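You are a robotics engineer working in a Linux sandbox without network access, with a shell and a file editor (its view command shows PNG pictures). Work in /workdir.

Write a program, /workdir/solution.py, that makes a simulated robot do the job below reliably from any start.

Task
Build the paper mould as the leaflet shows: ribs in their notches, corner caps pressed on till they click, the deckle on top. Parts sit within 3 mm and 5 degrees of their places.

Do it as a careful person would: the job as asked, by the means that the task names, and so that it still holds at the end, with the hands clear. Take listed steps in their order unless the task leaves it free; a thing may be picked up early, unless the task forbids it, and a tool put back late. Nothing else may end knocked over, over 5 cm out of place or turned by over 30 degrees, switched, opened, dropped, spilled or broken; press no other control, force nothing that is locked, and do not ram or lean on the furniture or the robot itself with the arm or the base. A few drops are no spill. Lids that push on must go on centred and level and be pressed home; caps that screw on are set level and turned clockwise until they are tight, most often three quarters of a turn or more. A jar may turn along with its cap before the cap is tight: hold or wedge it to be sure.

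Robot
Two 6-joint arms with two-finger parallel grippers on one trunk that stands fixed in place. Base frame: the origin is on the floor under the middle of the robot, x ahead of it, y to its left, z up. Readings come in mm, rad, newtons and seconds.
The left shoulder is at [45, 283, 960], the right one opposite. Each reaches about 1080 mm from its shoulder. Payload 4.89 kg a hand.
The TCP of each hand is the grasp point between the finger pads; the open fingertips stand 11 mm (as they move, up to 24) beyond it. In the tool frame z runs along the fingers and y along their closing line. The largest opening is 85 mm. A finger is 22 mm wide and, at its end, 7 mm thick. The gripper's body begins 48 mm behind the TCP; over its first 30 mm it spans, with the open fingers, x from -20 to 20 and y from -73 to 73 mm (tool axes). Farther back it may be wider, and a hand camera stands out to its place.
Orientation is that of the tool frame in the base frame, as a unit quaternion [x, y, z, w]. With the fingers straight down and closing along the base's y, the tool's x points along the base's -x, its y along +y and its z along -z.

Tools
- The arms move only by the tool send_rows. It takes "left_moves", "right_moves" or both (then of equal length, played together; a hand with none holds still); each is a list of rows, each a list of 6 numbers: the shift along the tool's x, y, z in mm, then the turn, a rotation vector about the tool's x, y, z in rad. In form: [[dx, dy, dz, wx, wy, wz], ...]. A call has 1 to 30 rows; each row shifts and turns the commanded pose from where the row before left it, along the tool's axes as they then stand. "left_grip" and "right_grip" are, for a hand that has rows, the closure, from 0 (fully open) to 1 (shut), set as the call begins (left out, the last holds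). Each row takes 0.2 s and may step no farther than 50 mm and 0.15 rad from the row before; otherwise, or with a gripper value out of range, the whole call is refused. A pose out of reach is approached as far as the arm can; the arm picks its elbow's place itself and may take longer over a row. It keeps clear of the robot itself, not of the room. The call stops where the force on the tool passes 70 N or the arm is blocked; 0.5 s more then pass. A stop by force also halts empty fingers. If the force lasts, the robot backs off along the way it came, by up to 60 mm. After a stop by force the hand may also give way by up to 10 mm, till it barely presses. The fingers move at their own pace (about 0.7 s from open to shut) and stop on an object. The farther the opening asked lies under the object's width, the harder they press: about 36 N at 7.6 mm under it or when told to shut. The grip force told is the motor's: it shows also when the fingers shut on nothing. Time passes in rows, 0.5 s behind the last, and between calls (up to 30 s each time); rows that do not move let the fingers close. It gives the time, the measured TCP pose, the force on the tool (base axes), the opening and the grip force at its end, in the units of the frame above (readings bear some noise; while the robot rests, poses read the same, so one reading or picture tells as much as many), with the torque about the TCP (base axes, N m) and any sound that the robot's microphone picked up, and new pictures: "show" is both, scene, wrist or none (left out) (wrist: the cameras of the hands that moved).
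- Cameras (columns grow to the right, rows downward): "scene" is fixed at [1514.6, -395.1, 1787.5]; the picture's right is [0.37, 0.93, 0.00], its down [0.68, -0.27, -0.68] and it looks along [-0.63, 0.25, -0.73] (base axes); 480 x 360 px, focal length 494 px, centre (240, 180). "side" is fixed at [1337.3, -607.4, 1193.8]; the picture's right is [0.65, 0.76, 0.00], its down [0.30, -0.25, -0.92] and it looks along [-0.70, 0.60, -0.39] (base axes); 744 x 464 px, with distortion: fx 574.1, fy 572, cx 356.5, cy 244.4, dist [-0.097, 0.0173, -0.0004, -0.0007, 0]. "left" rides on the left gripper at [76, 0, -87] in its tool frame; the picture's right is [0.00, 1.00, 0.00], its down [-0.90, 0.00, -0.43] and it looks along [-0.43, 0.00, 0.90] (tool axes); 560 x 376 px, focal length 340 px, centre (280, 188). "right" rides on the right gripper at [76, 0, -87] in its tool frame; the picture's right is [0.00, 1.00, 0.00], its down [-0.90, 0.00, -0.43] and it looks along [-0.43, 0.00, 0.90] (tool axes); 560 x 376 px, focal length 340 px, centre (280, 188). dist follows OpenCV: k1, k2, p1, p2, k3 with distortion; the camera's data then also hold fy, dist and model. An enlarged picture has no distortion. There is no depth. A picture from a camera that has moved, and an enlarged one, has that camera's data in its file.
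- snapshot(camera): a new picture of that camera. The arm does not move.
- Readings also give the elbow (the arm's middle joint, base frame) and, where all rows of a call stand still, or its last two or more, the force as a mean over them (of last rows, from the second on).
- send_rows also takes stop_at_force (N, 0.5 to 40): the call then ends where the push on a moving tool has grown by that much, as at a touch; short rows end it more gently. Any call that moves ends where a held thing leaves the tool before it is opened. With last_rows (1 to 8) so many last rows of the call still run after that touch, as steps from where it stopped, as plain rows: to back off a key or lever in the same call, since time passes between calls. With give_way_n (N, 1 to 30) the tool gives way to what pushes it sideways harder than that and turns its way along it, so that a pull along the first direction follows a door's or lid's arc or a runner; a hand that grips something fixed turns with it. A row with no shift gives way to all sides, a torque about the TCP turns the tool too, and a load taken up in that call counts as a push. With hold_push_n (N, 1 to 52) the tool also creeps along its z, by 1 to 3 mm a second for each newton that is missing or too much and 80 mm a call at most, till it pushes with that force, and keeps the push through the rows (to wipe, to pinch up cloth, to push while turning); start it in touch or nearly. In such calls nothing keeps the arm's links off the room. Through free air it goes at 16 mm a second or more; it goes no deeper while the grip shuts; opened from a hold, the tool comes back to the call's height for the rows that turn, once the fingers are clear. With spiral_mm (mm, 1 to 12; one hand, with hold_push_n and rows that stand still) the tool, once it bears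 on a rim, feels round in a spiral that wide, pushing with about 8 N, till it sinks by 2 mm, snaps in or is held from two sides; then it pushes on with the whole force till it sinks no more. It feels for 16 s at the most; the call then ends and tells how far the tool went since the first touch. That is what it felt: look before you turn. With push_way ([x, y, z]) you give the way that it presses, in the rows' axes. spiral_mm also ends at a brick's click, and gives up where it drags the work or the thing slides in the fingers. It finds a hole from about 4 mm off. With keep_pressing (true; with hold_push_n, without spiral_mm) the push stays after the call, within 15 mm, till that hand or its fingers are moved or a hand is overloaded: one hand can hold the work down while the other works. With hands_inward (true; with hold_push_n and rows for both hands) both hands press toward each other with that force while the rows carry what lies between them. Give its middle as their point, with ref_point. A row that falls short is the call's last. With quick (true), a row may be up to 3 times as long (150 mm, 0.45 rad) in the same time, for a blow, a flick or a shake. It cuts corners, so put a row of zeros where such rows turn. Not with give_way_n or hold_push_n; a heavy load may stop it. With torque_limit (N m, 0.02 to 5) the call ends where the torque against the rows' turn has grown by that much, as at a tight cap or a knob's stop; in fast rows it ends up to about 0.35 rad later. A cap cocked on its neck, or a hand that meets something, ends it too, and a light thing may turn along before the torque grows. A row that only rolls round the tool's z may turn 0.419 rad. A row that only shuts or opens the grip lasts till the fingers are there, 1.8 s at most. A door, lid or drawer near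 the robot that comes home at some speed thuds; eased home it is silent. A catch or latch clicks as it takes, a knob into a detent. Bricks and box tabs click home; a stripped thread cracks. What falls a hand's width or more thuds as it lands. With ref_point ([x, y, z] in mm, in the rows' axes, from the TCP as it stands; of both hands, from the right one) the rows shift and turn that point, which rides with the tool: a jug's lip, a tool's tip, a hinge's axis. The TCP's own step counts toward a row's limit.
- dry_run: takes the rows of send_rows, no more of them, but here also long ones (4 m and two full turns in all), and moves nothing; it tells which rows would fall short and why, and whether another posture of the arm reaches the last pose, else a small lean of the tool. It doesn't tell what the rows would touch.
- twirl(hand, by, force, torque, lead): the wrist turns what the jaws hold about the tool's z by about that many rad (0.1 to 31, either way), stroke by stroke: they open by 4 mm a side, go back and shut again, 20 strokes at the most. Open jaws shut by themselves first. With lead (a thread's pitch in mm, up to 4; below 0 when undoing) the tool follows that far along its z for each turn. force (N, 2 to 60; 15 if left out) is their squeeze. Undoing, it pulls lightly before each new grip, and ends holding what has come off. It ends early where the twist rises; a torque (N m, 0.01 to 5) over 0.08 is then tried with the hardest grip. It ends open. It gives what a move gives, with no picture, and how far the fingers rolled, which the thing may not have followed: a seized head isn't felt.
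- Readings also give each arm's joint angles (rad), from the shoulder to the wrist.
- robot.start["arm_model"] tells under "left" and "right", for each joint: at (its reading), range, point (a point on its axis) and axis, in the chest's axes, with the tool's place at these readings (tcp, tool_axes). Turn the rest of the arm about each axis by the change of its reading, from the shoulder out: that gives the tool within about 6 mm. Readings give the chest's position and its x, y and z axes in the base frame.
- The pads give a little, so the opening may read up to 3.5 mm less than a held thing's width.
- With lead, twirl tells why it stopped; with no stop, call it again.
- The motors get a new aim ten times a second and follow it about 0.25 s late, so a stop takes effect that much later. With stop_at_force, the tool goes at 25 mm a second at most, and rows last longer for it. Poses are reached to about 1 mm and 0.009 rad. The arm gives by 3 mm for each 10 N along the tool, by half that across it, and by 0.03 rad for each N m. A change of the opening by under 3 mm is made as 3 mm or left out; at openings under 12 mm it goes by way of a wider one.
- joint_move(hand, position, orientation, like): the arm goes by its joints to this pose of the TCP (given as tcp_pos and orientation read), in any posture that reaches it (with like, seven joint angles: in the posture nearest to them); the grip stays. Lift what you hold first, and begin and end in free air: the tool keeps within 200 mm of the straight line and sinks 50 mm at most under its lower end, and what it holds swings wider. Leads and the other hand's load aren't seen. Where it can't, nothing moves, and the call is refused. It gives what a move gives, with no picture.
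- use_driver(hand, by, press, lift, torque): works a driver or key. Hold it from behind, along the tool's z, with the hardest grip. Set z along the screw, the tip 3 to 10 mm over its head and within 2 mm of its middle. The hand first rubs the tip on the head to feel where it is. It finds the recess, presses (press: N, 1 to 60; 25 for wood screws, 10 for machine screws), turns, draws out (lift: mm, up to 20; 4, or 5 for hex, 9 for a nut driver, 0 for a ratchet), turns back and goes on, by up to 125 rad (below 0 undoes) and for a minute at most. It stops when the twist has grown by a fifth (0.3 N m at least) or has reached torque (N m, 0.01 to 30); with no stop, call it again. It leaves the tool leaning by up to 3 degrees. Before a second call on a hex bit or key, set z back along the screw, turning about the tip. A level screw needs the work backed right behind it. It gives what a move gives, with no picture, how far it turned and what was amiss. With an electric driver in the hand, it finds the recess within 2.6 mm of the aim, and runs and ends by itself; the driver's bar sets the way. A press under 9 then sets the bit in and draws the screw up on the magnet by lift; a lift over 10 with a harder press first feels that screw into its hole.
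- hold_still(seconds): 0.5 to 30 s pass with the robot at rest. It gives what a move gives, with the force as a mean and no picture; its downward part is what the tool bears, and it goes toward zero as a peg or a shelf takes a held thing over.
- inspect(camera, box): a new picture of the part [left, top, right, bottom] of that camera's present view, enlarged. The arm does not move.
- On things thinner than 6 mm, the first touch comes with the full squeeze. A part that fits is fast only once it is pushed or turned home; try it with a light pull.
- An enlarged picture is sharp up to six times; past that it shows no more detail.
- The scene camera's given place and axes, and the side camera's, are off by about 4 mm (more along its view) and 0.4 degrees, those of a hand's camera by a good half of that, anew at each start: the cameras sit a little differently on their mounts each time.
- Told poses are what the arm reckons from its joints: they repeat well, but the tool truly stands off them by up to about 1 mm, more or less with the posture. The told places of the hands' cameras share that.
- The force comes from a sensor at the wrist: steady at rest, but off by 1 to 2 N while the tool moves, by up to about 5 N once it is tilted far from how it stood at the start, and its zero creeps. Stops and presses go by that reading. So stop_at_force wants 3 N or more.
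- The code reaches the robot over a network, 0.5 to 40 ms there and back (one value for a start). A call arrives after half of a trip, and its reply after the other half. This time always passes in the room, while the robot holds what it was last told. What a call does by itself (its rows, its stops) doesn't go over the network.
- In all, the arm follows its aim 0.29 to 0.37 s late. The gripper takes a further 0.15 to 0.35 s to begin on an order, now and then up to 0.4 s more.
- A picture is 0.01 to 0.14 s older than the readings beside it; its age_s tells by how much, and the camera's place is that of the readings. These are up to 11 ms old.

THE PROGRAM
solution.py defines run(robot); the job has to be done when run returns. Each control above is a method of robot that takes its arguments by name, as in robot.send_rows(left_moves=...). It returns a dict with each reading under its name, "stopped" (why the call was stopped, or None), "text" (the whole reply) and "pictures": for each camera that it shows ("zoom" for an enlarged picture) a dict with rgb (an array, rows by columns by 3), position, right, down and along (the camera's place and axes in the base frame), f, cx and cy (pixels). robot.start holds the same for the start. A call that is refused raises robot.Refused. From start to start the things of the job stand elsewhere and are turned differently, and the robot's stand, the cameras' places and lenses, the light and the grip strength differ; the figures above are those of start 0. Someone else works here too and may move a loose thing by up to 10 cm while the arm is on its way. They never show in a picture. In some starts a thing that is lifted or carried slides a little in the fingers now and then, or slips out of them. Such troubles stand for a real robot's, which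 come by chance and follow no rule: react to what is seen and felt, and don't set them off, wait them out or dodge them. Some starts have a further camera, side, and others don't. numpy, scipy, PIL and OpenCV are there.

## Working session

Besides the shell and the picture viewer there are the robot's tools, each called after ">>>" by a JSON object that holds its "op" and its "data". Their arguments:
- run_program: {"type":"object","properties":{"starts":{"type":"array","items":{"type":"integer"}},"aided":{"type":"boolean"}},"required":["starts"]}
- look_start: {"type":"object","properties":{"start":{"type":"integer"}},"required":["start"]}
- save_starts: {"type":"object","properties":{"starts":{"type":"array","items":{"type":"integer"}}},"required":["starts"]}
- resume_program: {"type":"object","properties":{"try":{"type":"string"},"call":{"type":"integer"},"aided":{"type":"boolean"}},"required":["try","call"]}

Start 0 reads:
t: 0.0
left_tcp_pos: [660.3, 218.4, 1044.5]
left_orientation: [0.0, 1.0, 0.0, 0.0]
left_wrist_force: [0.0, 0.0, 0.0]
left_wrist_torque: [0.0, 0.0, 0.0]
left_finger_gap: 85.1
left_gripper_force: 0.1
left_joint angles: [0.112, 0.321, 0.0, 1.445, 1.768, 1.571, 0.11]
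left_elbow: [193.0, 398.0, 1363.0]
right_tcp_pos: [608.9, -391.9, 1041.8]
right_orientation: [0.0, 1.0, -0.001, 0.0]
right_wrist_force: [0.0, 0.0, 0.0]
right_wrist_torque: [0.0, 0.0, 0.0]
right_finger_gap: 85.1
right_gripper_force: 0.1
right_joint angles: [-0.194, 0.126, 0.0, 1.696, 1.824, 1.573, -0.194]
right_elbow: [114.1, -423.1, 1382.1]
chest position: [0.1, -0.0, 959.9]
chest axes: [[1.0, 0.0, 0.0], [0.0, 1.0, 0.0], [0.0, 0.0, 1.0]]
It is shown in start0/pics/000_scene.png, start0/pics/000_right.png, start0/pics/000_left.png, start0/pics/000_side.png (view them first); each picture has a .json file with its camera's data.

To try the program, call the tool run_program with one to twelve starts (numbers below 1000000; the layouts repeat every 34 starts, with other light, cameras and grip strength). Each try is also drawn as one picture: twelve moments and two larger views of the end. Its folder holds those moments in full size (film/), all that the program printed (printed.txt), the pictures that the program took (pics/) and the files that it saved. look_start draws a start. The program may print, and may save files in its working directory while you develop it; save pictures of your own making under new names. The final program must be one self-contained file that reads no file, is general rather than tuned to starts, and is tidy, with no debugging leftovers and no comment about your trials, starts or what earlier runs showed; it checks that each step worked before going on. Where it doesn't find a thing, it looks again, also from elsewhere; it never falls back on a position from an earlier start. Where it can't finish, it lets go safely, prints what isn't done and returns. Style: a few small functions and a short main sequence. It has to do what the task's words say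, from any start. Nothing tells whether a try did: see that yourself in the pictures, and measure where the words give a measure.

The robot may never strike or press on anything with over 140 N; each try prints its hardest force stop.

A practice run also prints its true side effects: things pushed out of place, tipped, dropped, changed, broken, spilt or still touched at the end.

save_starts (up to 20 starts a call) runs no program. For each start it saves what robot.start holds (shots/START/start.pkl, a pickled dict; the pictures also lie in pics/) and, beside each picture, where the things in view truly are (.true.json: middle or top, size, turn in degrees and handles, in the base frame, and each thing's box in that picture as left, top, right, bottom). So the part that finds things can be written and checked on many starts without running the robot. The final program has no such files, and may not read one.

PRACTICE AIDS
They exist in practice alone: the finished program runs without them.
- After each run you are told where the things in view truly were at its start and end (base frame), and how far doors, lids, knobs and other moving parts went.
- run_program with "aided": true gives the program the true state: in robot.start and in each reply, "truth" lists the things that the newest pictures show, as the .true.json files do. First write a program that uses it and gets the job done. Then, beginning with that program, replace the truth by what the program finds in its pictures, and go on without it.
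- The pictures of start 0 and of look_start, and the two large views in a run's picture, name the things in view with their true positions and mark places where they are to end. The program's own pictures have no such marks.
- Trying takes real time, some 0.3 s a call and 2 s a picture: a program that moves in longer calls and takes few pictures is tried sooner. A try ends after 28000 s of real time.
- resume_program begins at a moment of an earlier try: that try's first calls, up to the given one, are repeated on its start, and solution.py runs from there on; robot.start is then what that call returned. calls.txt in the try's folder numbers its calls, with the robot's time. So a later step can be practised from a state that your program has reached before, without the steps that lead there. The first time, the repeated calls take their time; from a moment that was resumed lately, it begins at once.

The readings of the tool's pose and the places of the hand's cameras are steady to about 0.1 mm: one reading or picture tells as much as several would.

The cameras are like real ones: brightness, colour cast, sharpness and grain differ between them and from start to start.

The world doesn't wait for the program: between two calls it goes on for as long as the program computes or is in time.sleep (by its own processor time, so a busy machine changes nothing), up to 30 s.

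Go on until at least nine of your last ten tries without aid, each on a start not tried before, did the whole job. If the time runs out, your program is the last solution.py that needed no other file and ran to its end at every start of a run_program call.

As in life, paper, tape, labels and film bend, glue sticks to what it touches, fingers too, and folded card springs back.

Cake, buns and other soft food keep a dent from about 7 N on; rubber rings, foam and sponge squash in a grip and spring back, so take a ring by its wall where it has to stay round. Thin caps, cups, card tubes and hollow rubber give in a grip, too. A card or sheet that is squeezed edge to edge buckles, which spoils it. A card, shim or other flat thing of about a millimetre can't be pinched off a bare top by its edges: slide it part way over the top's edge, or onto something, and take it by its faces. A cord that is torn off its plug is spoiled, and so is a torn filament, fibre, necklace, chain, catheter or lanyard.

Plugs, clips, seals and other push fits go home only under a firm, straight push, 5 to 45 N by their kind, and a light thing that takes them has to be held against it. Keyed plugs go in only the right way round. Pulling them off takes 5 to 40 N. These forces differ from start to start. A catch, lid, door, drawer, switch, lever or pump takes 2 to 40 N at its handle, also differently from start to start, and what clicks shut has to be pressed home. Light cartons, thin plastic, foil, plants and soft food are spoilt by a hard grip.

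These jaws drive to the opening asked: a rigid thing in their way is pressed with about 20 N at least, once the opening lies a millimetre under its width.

```bash
cd /workdir; ls -laR . | head -50; for f in start0/pics/*.json; do echo $f; cat $f; echo; done; nproc; python3 -V
```

```text
.:
total 16
drwxr-xr-x  4 agent agent 4096 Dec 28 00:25 .
drwxr-xr-x 22 root  root  4096 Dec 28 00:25 ..
drwxr-xr-x  2 agent agent 4096 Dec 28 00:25 pics
drwxr-xr-x  3 agent agent 4096 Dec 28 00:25 start0

./pics:
total 8
drwxr-xr-x 2 agent agent 4096 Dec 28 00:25 .
drwxr-xr-x 4 agent agent 4096 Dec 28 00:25 ..

./start0:
total 12
drwxr-xr-x 3 agent agent 4096 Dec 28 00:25 .
drwxr-xr-x 4 agent agent 4096 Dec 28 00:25 ..
drwxr-xr-x 2 agent agent 4096 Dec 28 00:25 pics

./start0/pics:
total 1352
drwxr-xr-x 2 agent agent   4096 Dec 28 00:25 .
drwxr-xr-x 3 agent agent   4096 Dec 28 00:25 ..
-rw-r--r-- 1 agent agent    192 Jan  1  1970 000_left.json
-rw-r--r-- 1 agent agent 277953 Jan  1  1970 000_left.png
-rw-r--r-- 1 agent agent    196 Jan  1  1970 000_right.json
-rw-r--r-- 1 agent agent 281127 Jan  1  1970 000_right.png
-rw-r--r-- 1 agent agent    196 Jan  1  1970 000_scene.json
-rw-r--r-- 1 agent agent 264647 Jan  1  1970 000_scene.png
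-rw-r--r-- 1 agent agent    274 Jan  1  1970 000_side.json
-rw-r--r-- 1 agent agent 528554 Jan  1  1970 000_side.png
start0/pics/000_left.json
{"position": [584.6, 218.3, 1130.5], "right": [0.0004, 1.0, 0.0006], "down": [0.9032, -0.0007, 0.4293], "along": [0.4293, 0.0004, -0.9032], "f": 339.5, "cx": 280.0, "cy": 188.0, "age_s": 0.13}
start0/pics/000_right.json
{"position": [532.8, -391.8, 1129.0], "right": [0.0009, 1.0, -0.0016], "down": [0.9031, -0.0002, 0.4295], "along": [0.4295, -0.0018, -0.9031], "f": 339.5, "cx": 280.0, "cy": 188.0, "age_s": 0.115}
start0/pics/000_scene.json
{"position": [1514.6, -395.1, 1787.5], "right": [0.3717, 0.9283, 0.0], "down": [0.6814, -0.2729, -0.6791], "along": [-0.6305, 0.2524, -0.734], "f": 494.5, "cx": 240.0, "cy": 180.0, "age_s": 0.126}
start0/pics/000_side.json
{"position": [1337.3, -607.4, 1193.8], "right": [0.6473, 0.7622, 0.0], "down": [0.2969, -0.2521, -0.921], "along": [-0.702, 0.5962, -0.3895], "f": 574.1, "cx": 356.5, "cy": 244.4, "fy": 572.0, "dist": [-0.097, 0.0173, -0.0004, -0.0007, 0], "model": "radial", "age_s": 0.137}
2
Python 3.13.15
```

View /workdir/start0/pics/000_scene.png

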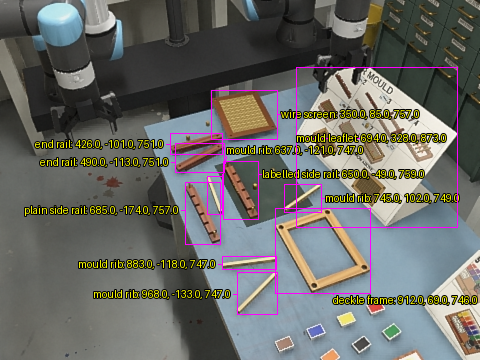

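View /workdir/start0/pics/000_side.png

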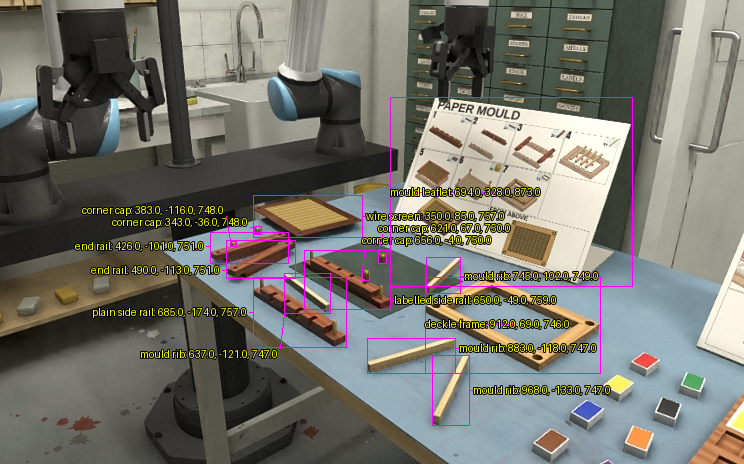

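View /workdir/start0/pics/000_left.png

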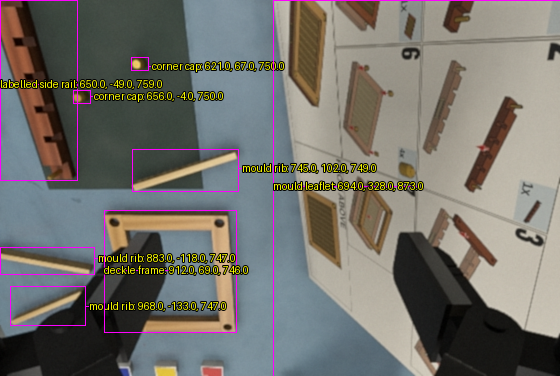

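View /workdir/start0/pics/000_right.png

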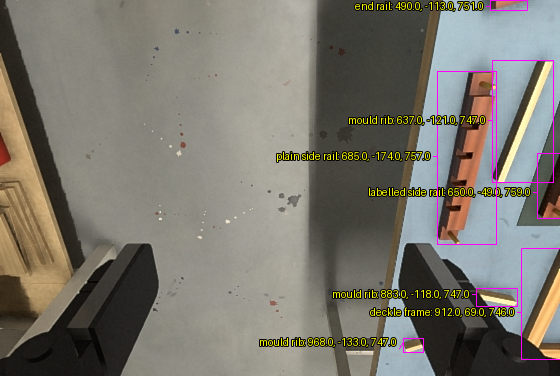

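>>> {"op": "save_starts", "data": {"starts": [0,1,2,3,4,5,6,7,8,9,10,11,12,13,14,15,16,17,18,19]}}

```text
shots/0: start.pkl, pics/000_scene.true.json, pics/000_right.true.json, pics/000_left.true.json, pics/000_side.true.json
shots/1: start.pkl, pics/000_scene.true.json, pics/000_right.true.json, pics/000_left.true.json, pics/000_side.true.json
shots/2: start.pkl, pics/000_scene.true.json, pics/000_right.true.json, pics/000_left.true.json, pics/000_side.true.json
shots/3: start.pkl, pics/000_scene.true.json, pics/000_right.true.json, pics/000_left.true.json, pics/000_side.true.json
shots/4: start.pkl, pics/000_scene.true.json, pics/000_right.true.json, pics/000_left.true.json, pics/000_side.true.json
shots/5: start.pkl, pics/000_scene.true.json, pics/000_right.true.json, pics/000_left.true.json, pics/000_side.true.json
shots/6: start.pkl, pics/000_scene.true.json, pics/000_right.true.json, pics/000_left.true.json, pics/000_side.true.json
shots/7: start.pkl, pics/000_scene.true.json, pics/000_right.true.json, pics/000_left.true.json, pics/000_side.true.json
shots/8: start.pkl, pics/000_scene.true.json, pics/000_right.true.json, pics/000_left.true.json, pics/000_side.true.json
shots/9: start.pkl, pics/000_scene.true.json, pics/000_right.true.json, pics/000_left.true.json, pics/000_side.true.json
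shots/10: start.pkl, pics/000_scene.true.json, pics/000_right.true.json, pics/000_left.true.json, pics/000_side.true.json
shots/11: start.pkl, pics/000_scene.true.json, pics/000_right.true.json, pics/000_left.true.json, pics/000_side.true.json
shots/12: start.pkl, pics/000_scene.true.json, pics/000_right.true.json, pics/000_left.true.json, pics/000_side.true.json
shots/13: start.pkl, pics/000_scene.true.json, pics/000_right.true.json, pics/000_left.true.json, pics/000_side.true.json
shots/14: start.pkl, pics/000_scene.true.json, pics/000_right.true.json, pics/000_left.true.json, pics/000_side.true.json
shots/15: start.pkl, pics/000_scene.true.json, pics/000_right.true.json, pics/000_left.true.json, pics/000_side.true.json
shots/16: start.pkl, pics/000_scene.true.json, pics/000_right.true.json, pics/000_left.true.json, pics/000_side.true.json
shots/17: start.pkl, pics/000_scene.true.json, pics/000_right.true.json, pics/000_left.true.json, pics/000_side.true.json
shots/18: start.pkl, pics/000_scene.true.json, pics/000_right.true.json, pics/000_left.true.json, pics/000_side.true.json
shots/19: start.pkl, pics/000_scene.true.json, pics/000_right.true.json, pics/000_left.true.json, pics/000_side.true.json
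```

>>> {"op": "save_starts", "data": {"starts": [20,21,22,23,24,25,26,27,28,29,30,31,32,33]}}

```text
shots/20: start.pkl, pics/000_scene.true.json, pics/000_right.true.json, pics/000_left.true.json, pics/000_side.true.json
shots/21: start.pkl, pics/000_scene.true.json, pics/000_right.true.json, pics/000_left.true.json, pics/000_side.true.json
shots/22: start.pkl, pics/000_scene.true.json, pics/000_right.true.json, pics/000_left.true.json, pics/000_side.true.json
shots/23: start.pkl, pics/000_scene.true.json, pics/000_right.true.json, pics/000_left.true.json, pics/000_side.true.json
shots/24: start.pkl, pics/000_scene.true.json, pics/000_right.true.json, pics/000_left.true.json, pics/000_side.true.json
shots/25: start.pkl, pics/000_scene.true.json, pics/000_right.true.json, pics/000_left.true.json, pics/000_side.true.json
shots/26: start.pkl, pics/000_scene.true.json, pics/000_right.true.json, pics/000_left.true.json, pics/000_side.true.json
shots/27: start.pkl, pics/000_scene.true.json, pics/000_right.true.json, pics/000_left.true.json, pics/000_side.true.json
shots/28: start.pkl, pics/000_scene.true.json, pics/000_right.true.json, pics/000_left.true.json, pics/000_side.true.json
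shots/29: start.pkl, pics/000_scene.true.json, pics/000_right.true.json, pics/000_left.true.json, pics/000_side.true.json
shots/30: start.pkl, pics/000_scene.true.json, pics/000_right.true.json, pics/000_left.true.json, pics/000_side.true.json
shots/31: start.pkl, pics/000_scene.true.json, pics/000_right.true.json, pics/000_left.true.json, pics/000_side.true.json
shots/32: start.pkl, pics/000_scene.true.json, pics/000_right.true.json, pics/000_left.true.json, pics/000_side.true.json
shots/33: start.pkl, pics/000_scene.true.json, pics/000_right.true.json, pics/000_left.true.json, pics/000_side.true.json
```

```bash
cd /workdir; ls shots/0 shots/0/pics; cat shots/0/pics/000_side.true.json; echo; python3 -c "
import pickle
d=pickle.load(open('shots/0/start.pkl','rb'))
for k,v in d.items():
    if k=='pictures':
        for c,p in v.items(): print(c,{a:(b if a!='rgb' else b.shape) for a,b in p.items()})
    else: print(k,repr(v))
"; pip list 2>/dev/null; free -g
```

```text
shots/0:
pics
start.pkl

shots/0/pics:
000_left.json
000_left.png
000_left.true.json
000_right.json
000_right.png
000_right.true.json
000_scene.json
000_scene.png
000_scene.true.json
000_side.json
000_side.png
000_side.true.json
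{"time_s": 0.0, "things": [{"name": "labelled side rail", "centre": [650.0, -49.0, 759.0], "size": [210.0, 22.0, 34.0], "yaw": 0.0, "tilt": 0, "foot_top_z": [742.0, 776.0], "box": [304, 250, 390, 309]}, {"name": "plain side rail", "centre": [685.0, -174.0, 757.0], "size": [210.0, 22.0, 34.0], "yaw": -178.0, "tilt": 0, "foot_top_z": [740.0, 774.0], "box": [253, 277, 346, 347]}, {"name": "end rail", "centre": [490.0, -113.0, 751.0], "size": [22.0, 160.0, 22.0], "yaw": 15.0, "tilt": 0, "foot_top_z": [740.0, 762.0], "box": [226, 240, 295, 278]}, {"name": "end rail", "centre": [426.0, -101.0, 751.0], "size": [22.0, 160.0, 22.0], "yaw": 0.0, "tilt": 0, "foot_top_z": [740.0, 762.0], "box": [210, 232, 288, 263]}, {"name": "mould rib", "centre": [637.0, -121.0, 747.0], "size": [8.0, 137.0, 14.0], "yaw": 85.0, "tilt": 0, "foot_top_z": [740.0, 754.0], "box": [284, 273, 330, 313]}, {"name": "mould rib", "centre": [745.0, 102.0, 749.0], "size": [8.0, 137.0, 14.0], "yaw": -162.0, "tilt": 0, "foot_top_z": [742.0, 756.0], "box": [426, 257, 460, 293]}, {"name": "mould rib", "centre": [883.0, -118.0, 747.0], "size": [8.0, 137.0, 14.0], "yaw": -14.0, "tilt": 0, "foot_top_z": [740.0, 754.0], "box": [367, 338, 455, 373]}, {"name": "mould rib", "centre": [968.0, -133.0, 747.0], "size": [8.0, 137.0, 14.0], "yaw": -154.0, "tilt": 0, "foot_top_z": [740.0, 754.0], "box": [432, 355, 469, 425]}, {"name": "wire screen", "centre": [350.0, 85.0, 757.0], "size": [210.0, 160.0, 2.0], "yaw": -5.0, "tilt": 0, "foot_top_z": [756.0, 758.0], "box": [253, 195, 362, 237]}, {"name": "deckle frame", "centre": [912.0, 69.0, 746.0], "size": [210.0, 160.0, 13.0], "yaw": -1.0, "tilt": 0, "foot_top_z": [740.0, 753.0], "box": [425, 277, 600, 373]}, {"name": "corner cap", "centre": [343.0, -36.0, 748.0], "size": [13.0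, 13.0, 16.0], "yaw": 53.0, "tilt": 0, "foot_top_z": [740.0, 755.0], "box": [254, 226, 261, 234]}, {"name": "corner cap", "centre": [656.0, -4.0, 750.0], "size": [13.0, 13.0, 16.0], "yaw": -149.0, "tilt": 0, "foot_top_z": [742.0, 757.0], "box": [362, 269, 369, 280]}, {"name": "corner cap", "centre": [383.0, -116.0, 748.0], "size": [13.0, 13.0, 16.0], "yaw": -163.0, "tilt": 0, "foot_top_z": [740.0, 755.0], "box": [230, 241, 236, 246]}, {"name": "corner cap", "centre": [621.0, 67.0, 750.0], "size": [13.0, 13.0, 16.0], "yaw": -63.0, "tilt": 0, "foot_top_z": [742.0, 757.0], "box": [378, 253, 386, 263]}, {"name": "mould leaflet", "centre": [694.0, 328.0, 873.0], "size": [420.0, 193.0, 265.0], "yaw": 8.0, "tilt": 0, "foot_top_z": [740.0, 1005.0], "box": [390, 97, 632, 286]}]}
stopped None
text 't: 0.0\nleft_tcp_pos: [660.3, 218.4, 1044.5]\nleft_orientation: [0.0, 1.0, 0.0, 0.0]\nleft_wrist_force: [0.0, 0.0, 0.0]\nleft_wrist_torque: [0.0, 0.0, 0.0]\nleft_finger_gap: 85.1\nleft_gripper_force: 0.1\nleft_joint angles: [0.112, 0.321, 0.0, 1.445, 1.768, 1.571, 0.11]\nleft_elbow: [193.0, 398.0, 1363.0]\nright_tcp_pos: [608.9, -391.9, 1041.8]\nright_orientation: [0.0, 1.0, -0.001, 0.0]\nright_wrist_force: [0.0, 0.0, 0.0]\nright_wrist_torque: [0.0, 0.0, 0.0]\nright_finger_gap: 85.1\nright_gripper_force: 0.1\nright_joint angles: [-0.194, 0.126, 0.0, 1.696, 1.824, 1.573, -0.194]\nright_elbow: [114.1, -423.1, 1382.1]\nchest position: [0.1, -0.0, 959.9]\nchest axes: [[1.0, 0.0, 0.0], [0.0, 1.0, 0.0], [0.0, 0.0, 1.0]]'
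t 0.0
left_tcp_pos [660.3, 218.4, 1044.5]
left_orientation [0.0, 1.0, 0.0, 0.0]
left_wrist_force [0.0, 0.0, 0.0]
left_wrist_torque [0.0, 0.0, 0.0]
left_finger_gap 85.1
left_gripper_force 0.1
left_joint angles [0.112, 0.321, 0.0, 1.445, 1.768, 1.571, 0.11]
left_elbow [193.0, 398.0, 1363.0]
right_tcp_pos [608.9, -391.9, 1041.8]
right_orientation [0.0, 1.0, -0.001, 0.0]
right_wrist_force [0.0, 0.0, 0.0]
right_wrist_torque [0.0, 0.0, 0.0]
right_finger_gap 85.1
right_gripper_force 0.1
right_joint angles [-0.194, 0.126, 0.0, 1.696, 1.824, 1.573, -0.194]
right_elbow [114.1, -423.1, 1382.1]
chest position [0.1, -0.0, 959.9]
chest axes [[1.0, 0.0, 0.0], [0.0, 1.0, 0.0], [0.0, 0.0, 1.0]]
scene {'position': array([1514.6, -395.1, 1787.5]), 'right': array([0.3717, 0.9283, 0.    ]), 'down': array([ 0.6814, -0.2729, -0.6791]), 'along': array([-0.6305,  0.2524, -0.734 ]), 'f': 494.5, 'cx': 240.0, 'cy': 180.0, 'age_s': 0.126, 'rgb': (360, 480, 3)}
right {'position': array([ 532.8, -391.8, 1129. ]), 'right': array([ 9.0e-04,  1.0e+00, -1.6e-03]), 'down': array([ 9.031e-01, -2.000e-04,  4.295e-01]), 'along': array([ 0.4295, -0.0018, -0.9031]), 'f': 339.5, 'cx': 280.0, 'cy': 188.0, 'age_s': 0.115, 'rgb': (376, 560, 3)}
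left {'position': array([ 584.6,  218.3, 1130.5]), 'right': array([4.e-04, 1.e+00, 6.e-04]), 'down': array([ 9.032e-01, -7.000e-04,  4.293e-01]), 'along': array([ 4.293e-01,  4.000e-04, -9.032e-01]), 'f': 339.5, 'cx': 280.0, 'cy': 188.0, 'age_s': 0.13, 'rgb': (376, 560, 3)}
side {'position': array([1337.3, -607.4, 1193.8]), 'right': array([0.6473, 0.7622, 0.    ]), 'down': array([ 0.2969, -0.2521, -0.921 ]), 'along': array([-0.702 ,  0.5962, -0.3895]), 'f': 574.1, 'cx': 356.5, 'cy': 244.4, 'fy': 572.0, 'dist': array([-0.097 ,  0.0173, -0.0004, -0.0007,  0.    ]), 'model': 'radial', 'age_s': 0.137, 'rgb': (464, 744, 3)}
arm_model {'left': {'at': [0.11083, 0.32166, 0.0, 1.44566, 1.76749, 1.5708, 0.11083], 'range': [[-2.96706, 2.96706], [-1.65806, 1.95477], [0.0, 0.0], [0.03491, 2.86234], [-1.15192, 4.76475], [-2.96706, 2.96706], [-3.05433, 3.05433]], 'point': [[60.0, 420.0, 0.0], [44.7, 282.8, 0.0], [44.7, 282.8, 0.0], [192.8, 398.2, 403.2], [574.9, 355.6, 326.6], [560.8, 229.4, 326.6], [660.2, 218.3, 226.6]], 'axis': [[0.0, 0.0, -1.0], [0.1107, 0.9939, 0.0], [0.0, 0.0, 0.0], [0.1107, 0.9939, 0.0], [-0.1107, -0.9939, 0.0], [0.9939, -0.1107, 0.0], [0.0, 0.0, 1.0]], 'slides': [False, False, False, False, False, False, False], 'tcp': [660.2, 218.3, 84.6], 'tool_axes': [[-1.0, 0.0001, 0.0], [0.0001, 1.0, 0.0], [0.0, 0.0, -1.0]]}, 'right': {'at': [-0.19408, 0.12619, 0.0, 1.69681, 1.82352, 1.57289, -0.19356], 'range': [[-2.96706, 2.96706], [-1.65806, 1.95477], [0.0, 0.0], [0.03491, 2.86234], [-1.15192, 4.76475], [-2.96706, 2.96706], [-3.05433, 3.05433]], 'point': [[60.0, -420.0, 0.0], [86.6, -284.6, 0.0], [86.6, -284.6, 0.0], [113.9, -423.4, 421.6], [486.3, -496.6, 323.8], [510.8, -372.0, 323.8], [608.9, -391.5, 223.8]], 'axis': [[0.0, 0.0, 1.0], [0.1928, 0.9812, 0.0], [0.0, 0.0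, 0.0], [0.1928, 0.9812, 0.0], [-0.1928, -0.9812, 0.0], [-0.9812, 0.1928, -0.0005], [0.0001, -0.0021, -1.0]], 'slides': [False, False, False, False, False, False, False], 'tcp': [608.9, -391.8, 81.8], 'tool_axes': [[-1.0, 0.0005, -0.0001], [0.0005, 1.0, -0.0021], [0.0001, -0.0021, -1.0]]}}
               total        used        free      shared  buff/cache   available
Mem:               3           0           3           0           0           3
Swap:              0           0           0
```

```bash
cd /workdir; python3 -c "
import json,glob,pickle
for s in range(34):
    th={}
    for f in glob.glob(f'shots/{s}/pics/*.true.json'):
        for t in json.load(open(f))['things']:
            th[(t['name'],tuple(t['centre']))]=t
    d=pickle.load(open(f'shots/{s}/start.pkl','rb'))
    print('==',s,list(d['pictures']),d['left_tcp_pos'],d['right_tcp_pos'],d['chest position'])
    if s<6:
      for k in sorted(th): t=th[k]; print('   ',t['name'],t['centre'],t['size'],t['yaw'],t['tilt'],t['foot_top_z'])
    else:
      print('   ',[ (k[0][:5],tuple(int(a) for a in k[1]),int(th[k]['yaw'])) for k in sorted(th) if k[0] in('labelled side rail','mould leaflet','deckle frame','wire screen','plain side rail')], len(th))
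"; python3 -c "
import sys,pkgutil
print([m.name for m in pkgutil.iter_modules() if not m.name.startswith('_')][-400:])" | tr ',' '\n' | grep -iE "torch|sk|numba|mat|cv2|scipy|mujoco|PIL" ; which gcc g++ cc
```

```text
== 0 ['scene', 'right', 'left', 'side'] [660.3, 218.4, 1044.5] [608.9, -391.9, 1041.8] [0.1, -0.0, 959.9]
    corner cap [343.0, -36.0, 748.0] [13.0, 13.0, 16.0] 53.0 0 [740.0, 755.0]
    corner cap [383.0, -116.0, 748.0] [13.0, 13.0, 16.0] -163.0 0 [740.0, 755.0]
    corner cap [621.0, 67.0, 750.0] [13.0, 13.0, 16.0] -63.0 0 [742.0, 757.0]
    corner cap [656.0, -4.0, 750.0] [13.0, 13.0, 16.0] -149.0 0 [742.0, 757.0]
    deckle frame [912.0, 69.0, 746.0] [210.0, 160.0, 13.0] -1.0 0 [740.0, 753.0]
    end rail [426.0, -101.0, 751.0] [22.0, 160.0, 22.0] 0.0 0 [740.0, 762.0]
    end rail [490.0, -113.0, 751.0] [22.0, 160.0, 22.0] 15.0 0 [740.0, 762.0]
    labelled side rail [650.0, -49.0, 759.0] [210.0, 22.0, 34.0] 0.0 0 [742.0, 776.0]
    mould leaflet [694.0, 328.0, 873.0] [420.0, 193.0, 265.0] 8.0 0 [740.0, 1005.0]
    mould rib [637.0, -121.0, 747.0] [8.0, 137.0, 14.0] 85.0 0 [740.0, 754.0]
    mould rib [745.0, 102.0, 749.0] [8.0, 137.0, 14.0] -162.0 0 [742.0, 756.0]
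    mould rib [883.0, -118.0, 747.0] [8.0, 137.0, 14.0] -14.0 0 [740.0, 754.0]
    mould rib [968.0, -133.0, 747.0] [8.0, 137.0, 14.0] -154.0 0 [740.0, 754.0]
    plain side rail [685.0, -174.0, 757.0] [210.0, 22.0, 34.0] -178.0 0 [740.0, 774.0]
    wire screen [350.0, 85.0, 757.0] [210.0, 160.0, 2.0] -5.0 0 [756.0, 758.0]
== 1 ['scene', 'right', 'left', 'side'] [649.8, 182.7, 1070.8] [599.5, -326.7, 1047.4] [0.1, 0.0, 960.0]
    corner cap [286.0, -136.0, 748.0] [13.0, 13.0, 16.0] -50.0 0 [740.0, 755.0]
    corner cap [354.0, -209.0, 748.0] [13.0, 13.0, 16.0] 105.0 0 [740.0, 755.0]
    corner cap [400.0, -184.0, 748.0] [13.0, 13.0, 16.0] 108.0 0 [740.0, 755.0]
    corner cap [548.0, -198.0, 748.0] [13.0, 13.0, 16.0] -4.0 0 [740.0, 755.0]
    deckle frame [861.0, 78.0, 746.0] [210.0, 160.0, 13.0] 180.0 0 [740.0, 753.0]
    end rail [350.0, -101.0, 751.0] [22.0, 160.0, 22.0] 173.0 0 [740.0, 762.0]
    end rail [449.0, -113.0, 751.0] [22.0, 160.0, 22.0] -10.0 0 [740.0, 762.0]
    labelled side rail [611.0, -94.0, 758.0] [210.0, 22.0, 34.0] -3.0 4 [740.0, 776.0]
    mould leaflet [593.0, 346.0, 873.0] [420.0, 193.0, 265.0] 2.0 0 [740.0, 1005.0]
    mould rib [563.0, 44.0, 749.0] [8.0, 137.0, 14.0] -7.0 0 [742.0, 756.0]
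    mould rib [755.0, -114.0, 747.0] [8.0, 137.0, 14.0] 0.0 0 [740.0, 754.0]
    mould rib [845.0, -93.0, 747.0] [8.0, 137.0, 14.0] 1.0 0 [740.0, 754.0]
    mould rib [917.0, -133.0, 747.0] [8.0, 137.0, 14.0] 157.0 0 [740.0, 754.0]
    plain side rail [612.0, -145.0, 757.0] [210.0, 22.0, 34.0] 179.0 0 [740.0, 774.0]
    wire screen [368.0, 120.0, 757.0] [210.0, 160.0, 2.0] -4.0 0 [756.0, 758.0]
== 2 ['scene', 'right', 'left', 'side'] [517.6, 215.5, 1090.6] [662.7, -314.1, 996.4] [0.1, 0.2, 960.1]
    corner cap [298.0, -133.0, 748.0] [13.0, 13.0, 16.0] 88.0 0 [740.0, 755.0]
    corner cap [305.0, 2.0, 748.0] [13.0, 13.0, 16.0] -43.0 0 [740.0, 755.0]
    corner cap [446.0, -192.0, 748.0] [13.0, 13.0, 16.0] -87.0 0 [740.0, 755.0]
    corner cap [565.0, -157.0, 748.0] [13.0, 13.0, 16.0] 177.0 0 [740.0, 755.0]
    deckle frame [928.0, 101.0, 746.0] [210.0, 160.0, 13.0] -165.0 0 [740.0, 753.0]
    end rail [397.0, -73.0, 751.0] [22.0, 160.0, 22.0] -10.0 0 [740.0, 762.0]
    end rail [619.0, 38.0, 753.0] [22.0, 160.0, 22.0] -124.0 0 [742.0, 764.0]
    labelled side rail [701.0, -79.0, 759.0] [210.0, 22.0, 34.0] -158.0 0 [742.0, 776.0]
    mould leaflet [594.0, 338.0, 873.0] [420.0, 193.0, 265.0] 1.0 0 [740.0, 1005.0]
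    mould rib [848.0, -131.0, 747.0] [8.0, 137.0, 14.0] 0.0 0 [740.0, 754.0]
    mould rib [889.0, -114.0, 747.0] [8.0, 137.0, 14.0] 3.0 0 [740.0, 754.0]
    mould rib [950.0, -124.0, 747.0] [8.0, 137.0, 14.0] -6.0 0 [740.0, 754.0]
    mould rib [1029.0, -114.0, 747.0] [8.0, 137.0, 14.0] 1.0 0 [740.0, 754.0]
    plain side rail [721.0, -181.0, 757.0] [210.0, 22.0, 34.0] 169.0 0 [740.0, 774.0]
    wire screen [380.0, 123.0, 757.0] [210.0, 160.0, 2.0] -8.0 0 [756.0, 758.0]
== 3 ['scene', 'right', 'left', 'side'] [550.5, 105.2, 987.2] [530.2, -276.5, 1006.4] [0.1, -0.2, 959.8]
    corner cap [356.0, -135.0, 748.0] [13.0, 13.0, 16.0] 110.0 0 [740.0, 755.0]
    corner cap [570.0, -134.0, 748.0] [13.0, 13.0, 16.0] 4.0 0 [740.0, 755.0]
    corner cap [648.0, -155.0, 748.0] [13.0, 13.0, 16.0] 22.0 0 [740.0, 755.0]
    corner cap [656.0, -244.0, 748.0] [13.0, 13.0, 16.0] -39.0 0 [740.0, 755.0]
    deckle frame [1006.0, 47.0, 746.0] [210.0, 160.0, 13.0] 19.0 0 [740.0, 753.0]
    end rail [459.0, -158.0, 751.0] [22.0, 160.0, 22.0] -9.0 0 [740.0, 762.0]
    end rail [532.0, -150.0, 751.0] [22.0, 160.0, 22.0] 1.0 0 [740.0, 762.0]
    labelled side rail [700.0, -99.0, 759.0] [210.0, 22.0, 34.0] 0.0 0 [742.0, 776.0]
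    mould leaflet [596.0, 260.0, 873.0] [420.0, 193.0, 265.0] -7.0 0 [740.0, 1005.0]
    mould rib [630.0, 2.0, 749.0] [8.0, 137.0, 14.0] -152.0 0 [742.0, 756.0]
    mould rib [754.0, -22.0, 749.0] [8.0, 137.0, 14.0] -124.0 0 [742.0, 756.0]
    mould rib [899.0, -217.0, 747.0] [8.0, 137.0, 14.0] -118.0 0 [740.0, 754.0]
    mould rib [1083.0, -202.0, 747.0] [8.0, 137.0, 14.0] 141.0 0 [740.0, 754.0]
    plain side rail [695.0, -195.0, 757.0] [210.0, 22.0, 34.0] -178.0 0 [740.0, 774.0]
    wire screen [412.0, 32.0, 757.0] [210.0, 160.0, 2.0] -3.0 0 [756.0, 758.0]
== 4 ['scene', 'right', 'left', 'side'] [517.4, 214.9, 1072.5] [659.1, -278.2, 1000.9] [0.0, 0.1, 960.0]
    corner cap [355.0, -229.0, 748.0] [13.0, 13.0, 16.0] 109.0 0 [740.0, 755.0]
    corner cap [475.0, -169.0, 748.0] [13.0, 13.0, 16.0] -23.0 0 [740.0, 755.0]
    corner cap [475.0, -137.0, 748.0] [13.0, 13.0, 16.0] 53.0 0 [740.0, 755.0]
    corner cap [535.0, -89.0, 748.0] [13.0, 13.0, 16.0] 52.0 0 [740.0, 755.0]
    deckle frame [941.0, 47.0, 746.0] [210.0, 160.0, 13.0] -1.0 0 [740.0, 753.0]
    end rail [626.0, -163.0, 751.0] [22.0, 160.0, 22.0] 89.0 0 [740.0, 762.0]
    end rail [704.0, -77.0, 753.0] [22.0, 160.0, 22.0] -94.0 0 [742.0, 764.0]
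    labelled side rail [689.0, 56.0, 759.0] [210.0, 22.0, 34.0] -136.0 0 [742.0, 776.0]
    mould leaflet [681.0, 273.0, 873.0] [420.0, 193.0, 265.0] 0.0 0 [740.0, 1005.0]
    mould rib [865.0, -192.0, 747.0] [8.0, 137.0, 14.0] 12.0 0 [740.0, 754.0]
    mould rib [915.0, -192.0, 747.0] [8.0, 137.0, 14.0] 5.0 0 [740.0, 754.0]
    mould rib [949.0, -186.0, 747.0] [8.0, 137.0, 14.0] -1.0 0 [740.0, 754.0]
    mould rib [1053.0, -173.0, 747.0] [8.0, 137.0, 14.0] -8.0 0 [740.0, 754.0]
    plain side rail [694.0, -254.0, 757.0] [210.0, 22.0, 34.0] 1.0 0 [740.0, 774.0]
    wire screen [420.0, 56.0, 757.0] [210.0, 160.0, 2.0] 3.0 0 [756.0, 758.0]
== 5 ['scene', 'right', 'left', 'side'] [645.8, 202.4, 1015.6] [517.6, -214.5, 1079.4] [-0.1, -0.1, 960.0]
    corner cap [430.0, 1.0, 748.0] [13.0, 13.0, 16.0] -62.0 0 [740.0, 755.0]
    corner cap [486.0, 13.0, 748.0] [13.0, 13.0, 16.0] 92.0 0 [740.0, 755.0]
    corner cap [668.0, -152.0, 748.0] [13.0, 13.0, 16.0] -121.0 0 [740.0, 755.0]
    corner cap [786.0, -162.0, 748.0] [13.0, 13.0, 16.0] -125.0 0 [740.0, 755.0]
    deckle frame [1053.0, 99.0, 746.0] [210.0, 160.0, 13.0] -3.0 0 [740.0, 753.0]
    end rail [535.0, -69.0, 751.0] [22.0, 160.0, 22.0] -2.0 0 [740.0, 762.0]
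    end rail [577.0, -57.0, 751.0] [22.0, 160.0, 22.0] 0.0 0 [740.0, 762.0]
    labelled side rail [750.0, 1.0, 759.0] [210.0, 22.0, 34.0] 0.0 0 [742.0, 776.0]
    mould leaflet [805.0, 382.0, 873.0] [420.0, 193.0, 265.0] -4.0 0 [740.0, 1005.0]
    mould rib [725.0, -45.0, 747.0] [8.0, 137.0, 14.0] -86.0 0 [740.0, 754.0]
    mould rib [793.0, 83.0, 749.0] [8.0, 137.0, 14.0] 134.0 0 [742.0, 756.0]
    mould rib [923.0, -91.0, 747.0] [8.0, 137.0, 14.0] 144.0 0 [740.0, 754.0]
    mould rib [1019.0, -87.0, 747.0] [8.0, 137.0, 14.0] -10.0 0 [740.0, 754.0]
    plain side rail [750.0, -105.0, 757.0] [210.0, 22.0, 34.0] 180.0 0 [740.0, 774.0]
    wire screen [522.0, 135.0, 757.0] [210.0, 160.0, 2.0] -5.0 0 [756.0, 758.0]
== 6 ['scene', 'right', 'left', 'side'] [687.4, 288.1, 1000.8] [610.3, -409.2, 1018.7] [0.2, 0.1, 960.2]
    [('deckl', (869, 62, 746), 8), ('label', (600, -49, 759), 0), ('mould', (585, 321, 873), 9), ('plain', (606, 104, 759), -1), ('wire ', (371, 86, 757), 4)] 15
== 7 ['scene', 'right', 'left', 'side'] [524.0, 198.3, 1053.7] [570.0, -179.1, 1051.4] [-0.1, -0.1, 960.0]
    [('deckl', (918, 137, 746), -166), ('label', (721, 69, 759), 90), ('mould', (613, 394, 873), -2), ('plain', (695, -91, 757), -179), ('wire ', (398, 158, 757), -5)] 15
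== 8 ['scene', 'right', 'left', 'side'] [543.9, 135.9, 1025.3] [503.5, -315.0, 991.4] [-0.0, 0.3, 960.0]
    [('deckl', (882, 36, 746), -2), ('label', (672, -147, 758), 11), ('mould', (617, 249, 873), -5), ('plain', (657, -234, 757), 18), ('wire ', (324, 21, 757), 1)] 14
== 9 ['scene', 'right', 'left', 'side'] [659.8, 231.3, 1079.4] [622.6, -259.1, 1059.0] [-0.0, -0.0, 960.2]
    [('deckl', (855, 79, 746), 1), ('label', (681, 55, 759), -109), ('mould', (674, 311, 873), 3), ('plain', (660, -198, 757), 3), ('wire ', (315, 113, 757), -3)] 15
== 10 ['scene', 'right', 'left', 'side'] [546.1, 126.7, 1003.4] [561.3, -264.2, 1025.2] [-0.1, -0.1, 960.1]
    [('deckl', (991, 33, 746), 10), ('label', (768, -4, 759), -96), ('mould', (637, 246, 873), 2), ('plain', (654, -216, 757), 29), ('wire ', (443, 44, 757), 2)] 15
== 11 ['scene', 'right', 'left', 'side'] [525.2, 195.6, 1077.7] [700.9, -252.5, 1013.7] [0.1, 0.0, 960.0]
    [('deckl', (949, 21, 746), 66), ('label', (628, 15, 759), -9), ('mould', (595, 359, 873), -4), ('plain', (706, -120, 757), 174), ('wire ', (411, 151, 757), 1)] 15
== 12 ['scene', 'right', 'left', 'side'] [610.3, 214.2, 1081.6] [586.1, -380.0, 1065.2] [-0.1, -0.1, 960.1]
    [('deckl', (916, 93, 746), 13), ('label', (650, -49, 759), 0), ('mould', (520, 319, 873), -1), ('plain', (698, -133, 757), -175), ('wire ', (384, 82, 757), -5)] 15
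== 13 ['scene', 'right', 'left', 'side'] [555.9, 70.1, 1050.8] [678.5, -384.4, 1022.6] [-0.1, -0.1, 960.0]
    [('deckl', (845, 20, 746), 0), ('label', (622, -98, 759), 169), ('mould', (631, 271, 873), -1), ('plain', (554, -198, 757), 179), ('wire ', (335, 16, 757), 1)] 15
== 14 ['scene', 'right', 'left', 'side'] [664.3, 392.9, 1022.6] [539.9, -151.0, 1042.2] [-0.1, -0.1, 960.1]
    [('deckl', (922, 145, 746), -5), ('label', (648, 5, 759), -3), ('mould', (568, 370, 873), 6), ('plain', (688, -102, 757), -157), ('wire ', (425, 145, 757), 0)] 15
== 15 ['scene', 'right', 'left', 'side'] [553.8, 85.5, 1085.7] [609.8, -341.1, 1086.0] [0.0, 0.2, 960.0]
    [('deckl', (782, 1, 748), 96), ('label', (604, -144, 759), 0), ('mould', (664, 237, 873), 2), ('plain', (573, -229, 757), -164), ('wire ', (351, 4, 757), -4)] 15
== 16 ['scene', 'right', 'left', 'side'] [525.6, 375.6, 1033.6] [554.3, -87.7, 1000.4] [-0.0, -0.1, 960.0]
    [('deckl', (912, 195, 746), 4), ('label', (705, 193, 759), 92), ('mould', (655, 452, 873), -1), ('plain', (761, -58, 757), -172), ('wire ', (377, 213, 757), -10)] 15
== 17 ['scene', 'right', 'left', 'side'] [613.7, 272.5, 986.2] [563.6, -351.9, 1002.5] [-0.1, 0.0, 959.9]
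    [('deckl', (878, 51, 746), 5), ('label', (600, -99, 759), 0), ('mould', (577, 292, 873), -1), ('plain', (663, -204, 757), -38), ('wire ', (350, 67, 757), 7)] 15
== 18 ['scene', 'right', 'left', 'side'] [518.6, 212.7, 1009.2] [522.7, -202.6, 1050.8] [0.0, 0.2, 959.9]
    [('deckl', (885, 69, 746), 1), ('label', (584, 55, 759), -20), ('mould', (630, 319, 873), 9), ('plain', (693, -175, 757), -4), ('wire ', (322, 92, 757), -1)] 15
== 19 ['scene', 'right', 'left', 'side'] [633.7, 162.2, 1043.9] [503.2, -248.4, 1058.2] [0.2, -0.1, 959.9]
    [('deckl', (864, 96, 746), -12), ('label', (601, -41, 759), -3), ('mould', (607, 336, 873), -6), ('plain', (605, -176, 757), 168), ('wire ', (312, 82, 757), 8)] 15
== 20 ['scene', 'right', 'left', 'side'] [690.0, 365.9, 1015.9] [660.2, -202.4, 1048.0] [-0.2, 0.1, 959.9]
    [('deckl', (977, 136, 746), -32), ('label', (711, 124, 759), 94), ('mould', (774, 383, 873), -2), ('plain', (663, -81, 758), -142), ('wire ', (432, 149, 757), 4)] 14
== 21 ['scene', 'right', 'left', 'side'] [634.5, 161.3, 1026.7] [489.0, -353.0, 1028.6] [0.2, 0.1, 960.0]
    [('deckl', (812, 33, 746), 88), ('label', (620, -163, 757), 180), ('mould', (658, 304, 873), 1), ('plain', (613, -205, 757), -178), ('wire ', (319, 69, 757), 19)] 15
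== 22 ['scene', 'right', 'left', 'side'] [508.4, 236.1, 1053.2] [527.5, -277.7, 1006.8] [-0.1, -0.0, 960.0]
    [('deckl', (944, 132, 746), 154), ('label', (650, 1, 759), 0), ('mould', (694, 372, 873), 2), ('plain', (681, 137, 759), -38), ('wire ', (438, 137, 757), -4)] 12
== 23 ['scene', 'right', 'left', 'side'] [673.0, 368.1, 1073.7] [602.0, -177.0, 1054.1] [0.0, -0.1, 960.1]
    [('deckl', (961, 109, 746), -14), ('label', (695, 26, 759), 178), ('mould', (615, 374, 873), -8), ('plain', (774, -128, 757), -170), ('wire ', (397, 121, 757), 0)] 15
== 24 ['scene', 'right', 'left', 'side'] [676.9, 165.8, 986.6] [705.1, -370.6, 1050.1] [-0.2, 0.1, 960.0]
    [('deckl', (960, 123, 746), 67), ('label', (650, -149, 759), 0), ('mould', (576, 203, 873), 3), ('plain', (664, -248, 757), -154), ('wire ', (392, -28, 757), 2)] 15
== 25 ['scene', 'right', 'left', 'side'] [695.0, 235.2, 1021.5] [686.5, -347.3, 1050.9] [-0.1, 0.2, 960.0]
    [('deckl', (727, 85, 748), -176), ('label', (574, -13, 759), -83), ('mould', (647, 307, 873), -1), ('plain', (709, -130, 758), -135), ('wire ', (395, 83, 757), 6)] 15
== 26 ['scene', 'right', 'left', 'side'] [540.4, 148.1, 1088.4] [629.1, -347.2, 1012.0] [-0.0, 0.1, 960.0]
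    [('deckl', (854, 54, 746), 4), ('label', (600, -99, 759), 0), ('mould', (684, 291, 873), 2), ('plain', (635, -211, 757), -178), ('wire ', (362, 56, 757), -1)] 15
== 27 ['scene', 'right', 'left', 'side'] [546.6, 281.0, 1020.4] [645.4, -296.3, 1068.6] [-0.2, 0.0, 959.9]
    [('deckl', (947, 108, 746), -6), ('label', (583, 23, 759), 9), ('mould', (687, 338, 873), 2), ('plain', (665, -106, 757), 178), ('wire ', (354, 108, 757), 2)] 15
== 28 ['scene', 'right', 'left', 'side'] [544.1, 133.9, 1046.8] [553.6, -306.9, 1091.9] [-0.1, -0.0, 960.1]
    [('deckl', (892, 33, 746), -86), ('label', (603, -84, 759), 1), ('mould', (648, 259, 873), -1), ('plain', (600, -199, 757), 171), ('wire ', (359, 29, 757), -1)] 15
== 29 ['scene', 'right', 'left', 'side'] [588.7, 97.2, 1045.0] [541.1, -380.8, 1052.3] [-0.0, 0.0, 959.9]
    [('deckl', (895, 14, 746), 179), ('label', (600, -210, 757), 2), ('mould', (681, 225, 873), -2), ('plain', (631, -256, 757), -177), ('wire ', (337, 1, 757), 3)] 15
== 30 ['scene', 'right', 'left', 'side'] [535.7, 163.9, 992.2] [524.6, -197.5, 1071.4] [-0.1, -0.0, 959.8]
    [('deckl', (938, 72, 746), 2), ('label', (653, -44, 759), 0), ('mould', (720, 317, 873), 3), ('plain', (650, -155, 757), 180), ('wire ', (388, 94, 757), 5)] 15
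== 31 ['scene', 'right', 'left', 'side'] [530.1, 182.4, 1080.1] [506.7, -334.6, 1035.0] [-0.2, 0.1, 959.9]
    [('deckl', (1002, 18, 746), -176), ('label', (700, -99, 759), 0), ('mould', (702, 267, 873), 1), ('plain', (700, -205, 757), -180), ('wire ', (473, 42, 757), -6)] 15
== 32 ['scene', 'right', 'left', 'side'] [624.2, 235.9, 988.3] [572.0, -368.0, 1073.4] [-0.1, 0.0, 960.0]
    [('deckl', (937, 69, 746), 6), ('label', (633, -83, 759), -178), ('mould', (763, 332, 873), 5), ('plain', (714, -152, 757), -179), ('wire ', (451, 87, 757), -6)] 16
== 33 ['scene', 'right', 'left', 'side'] [637.0, 144.0, 1066.3] [652.8, -282.0, 964.0] [-0.0, -0.0, 959.9]
    [('deckl', (918, 119, 746), -23), ('label', (649, -47, 759), -2), ('mould', (558, 294, 873), 1), ('plain', (618, -155, 757), 177), ('wire ', (438, 82, 757), 3)] 14
['cv2'
 'compileall'
 'fnmatch'
 'py_compile'
 'sre_compile'
 'cmath'
 'math'
 'PIL'
 'mujoco'
 'scipy'which: no gcc in (/usr/local/sbin:/usr/local/bin:/usr/sbin:/usr/bin:/sbin:/bin)
which: no g++ in (/usr/local/sbin:/usr/local/bin:/usr/sbin:/usr/bin:/sbin:/bin)
which: no cc in (/usr/local/sbin:/usr/local/bin:/usr/sbin:/usr/bin:/sbin:/bin)
```

```bash
cd /workdir; mkdir -p tmp; python3 -c "
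from PIL import Image
ims=[Image.open(f'shots/{s}/pics/000_scene.png') for s in range(12)]
W=Image.new('RGB',(480*4,360*3))
for i,m in enumerate(ims): W.paste(m,(480*(i%4),360*(i//4)))
W.save('tmp/a.png')
"
```

```text
(no output)
```

View /workdir/tmp/a.png

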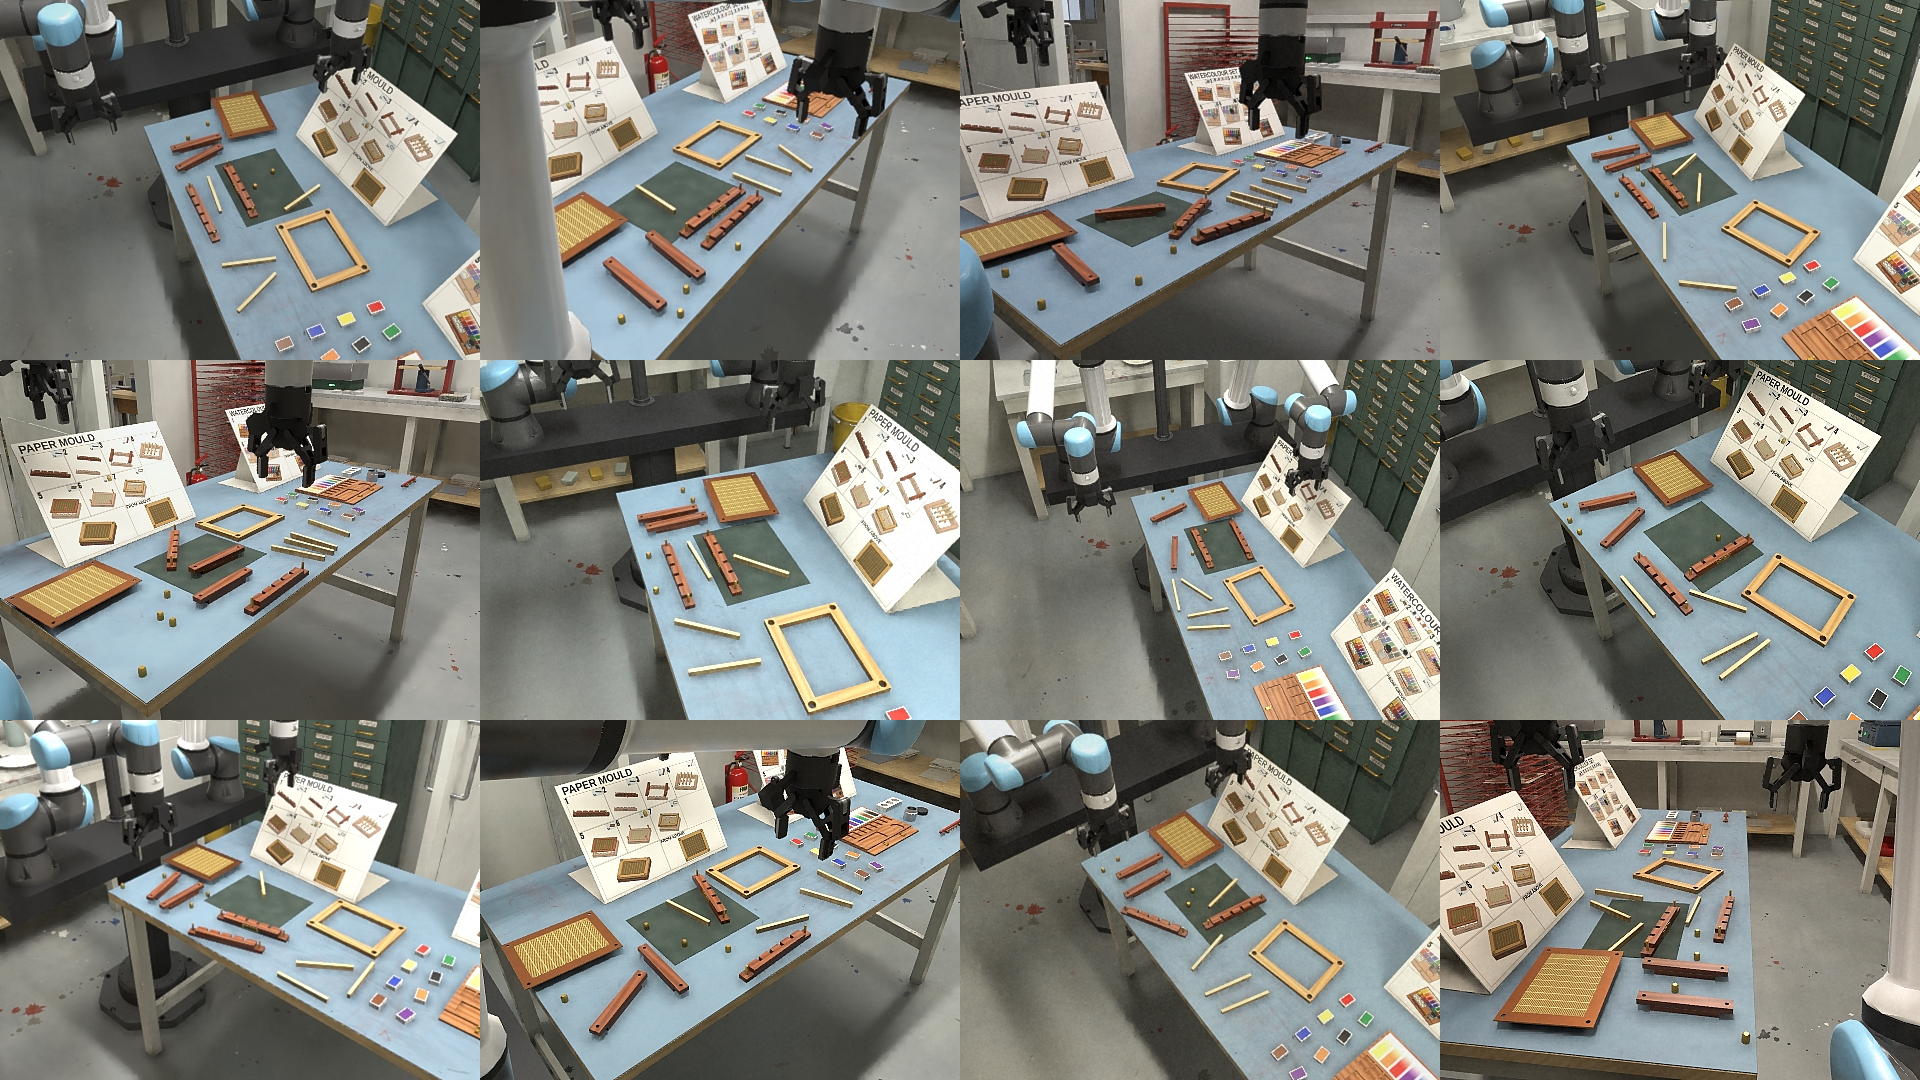

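```bash
cd /workdir; cat > solution.py <<'EOF'
import numpy as np, pickle
from PIL import Image
def proj(p,P):
    d=np.array(P)-p['position']
    z=d@p['along']
    return p['cx']+p['f']*(d@p['right'])/z, p['cy']+p['f']*(d@p['down'])/z
def run(robot):
    tr=robot.start['truth']
    print(tr)
    for cam in ('scene','side'):
        p=robot.start['pictures'][cam]
        for t in (tr[cam] if isinstance(tr,dict) and cam in tr else []):
            print(t)
    for cam,box in (('scene',[0,20,230,220]),('scene',[20,40,130,130]),('scene',[100,30,210,120]),('scene',[20,110,130,200]),('scene',[100,100,210,200])):
        r=robot.inspect(camera=cam,box=box)
        print(r['text'], r['pictures']['zoom']['rgb'].shape,{k:v for k,v in r['pictures']['zoom'].items() if k!='rgb'})
EOF
```

```text
(no output)
```

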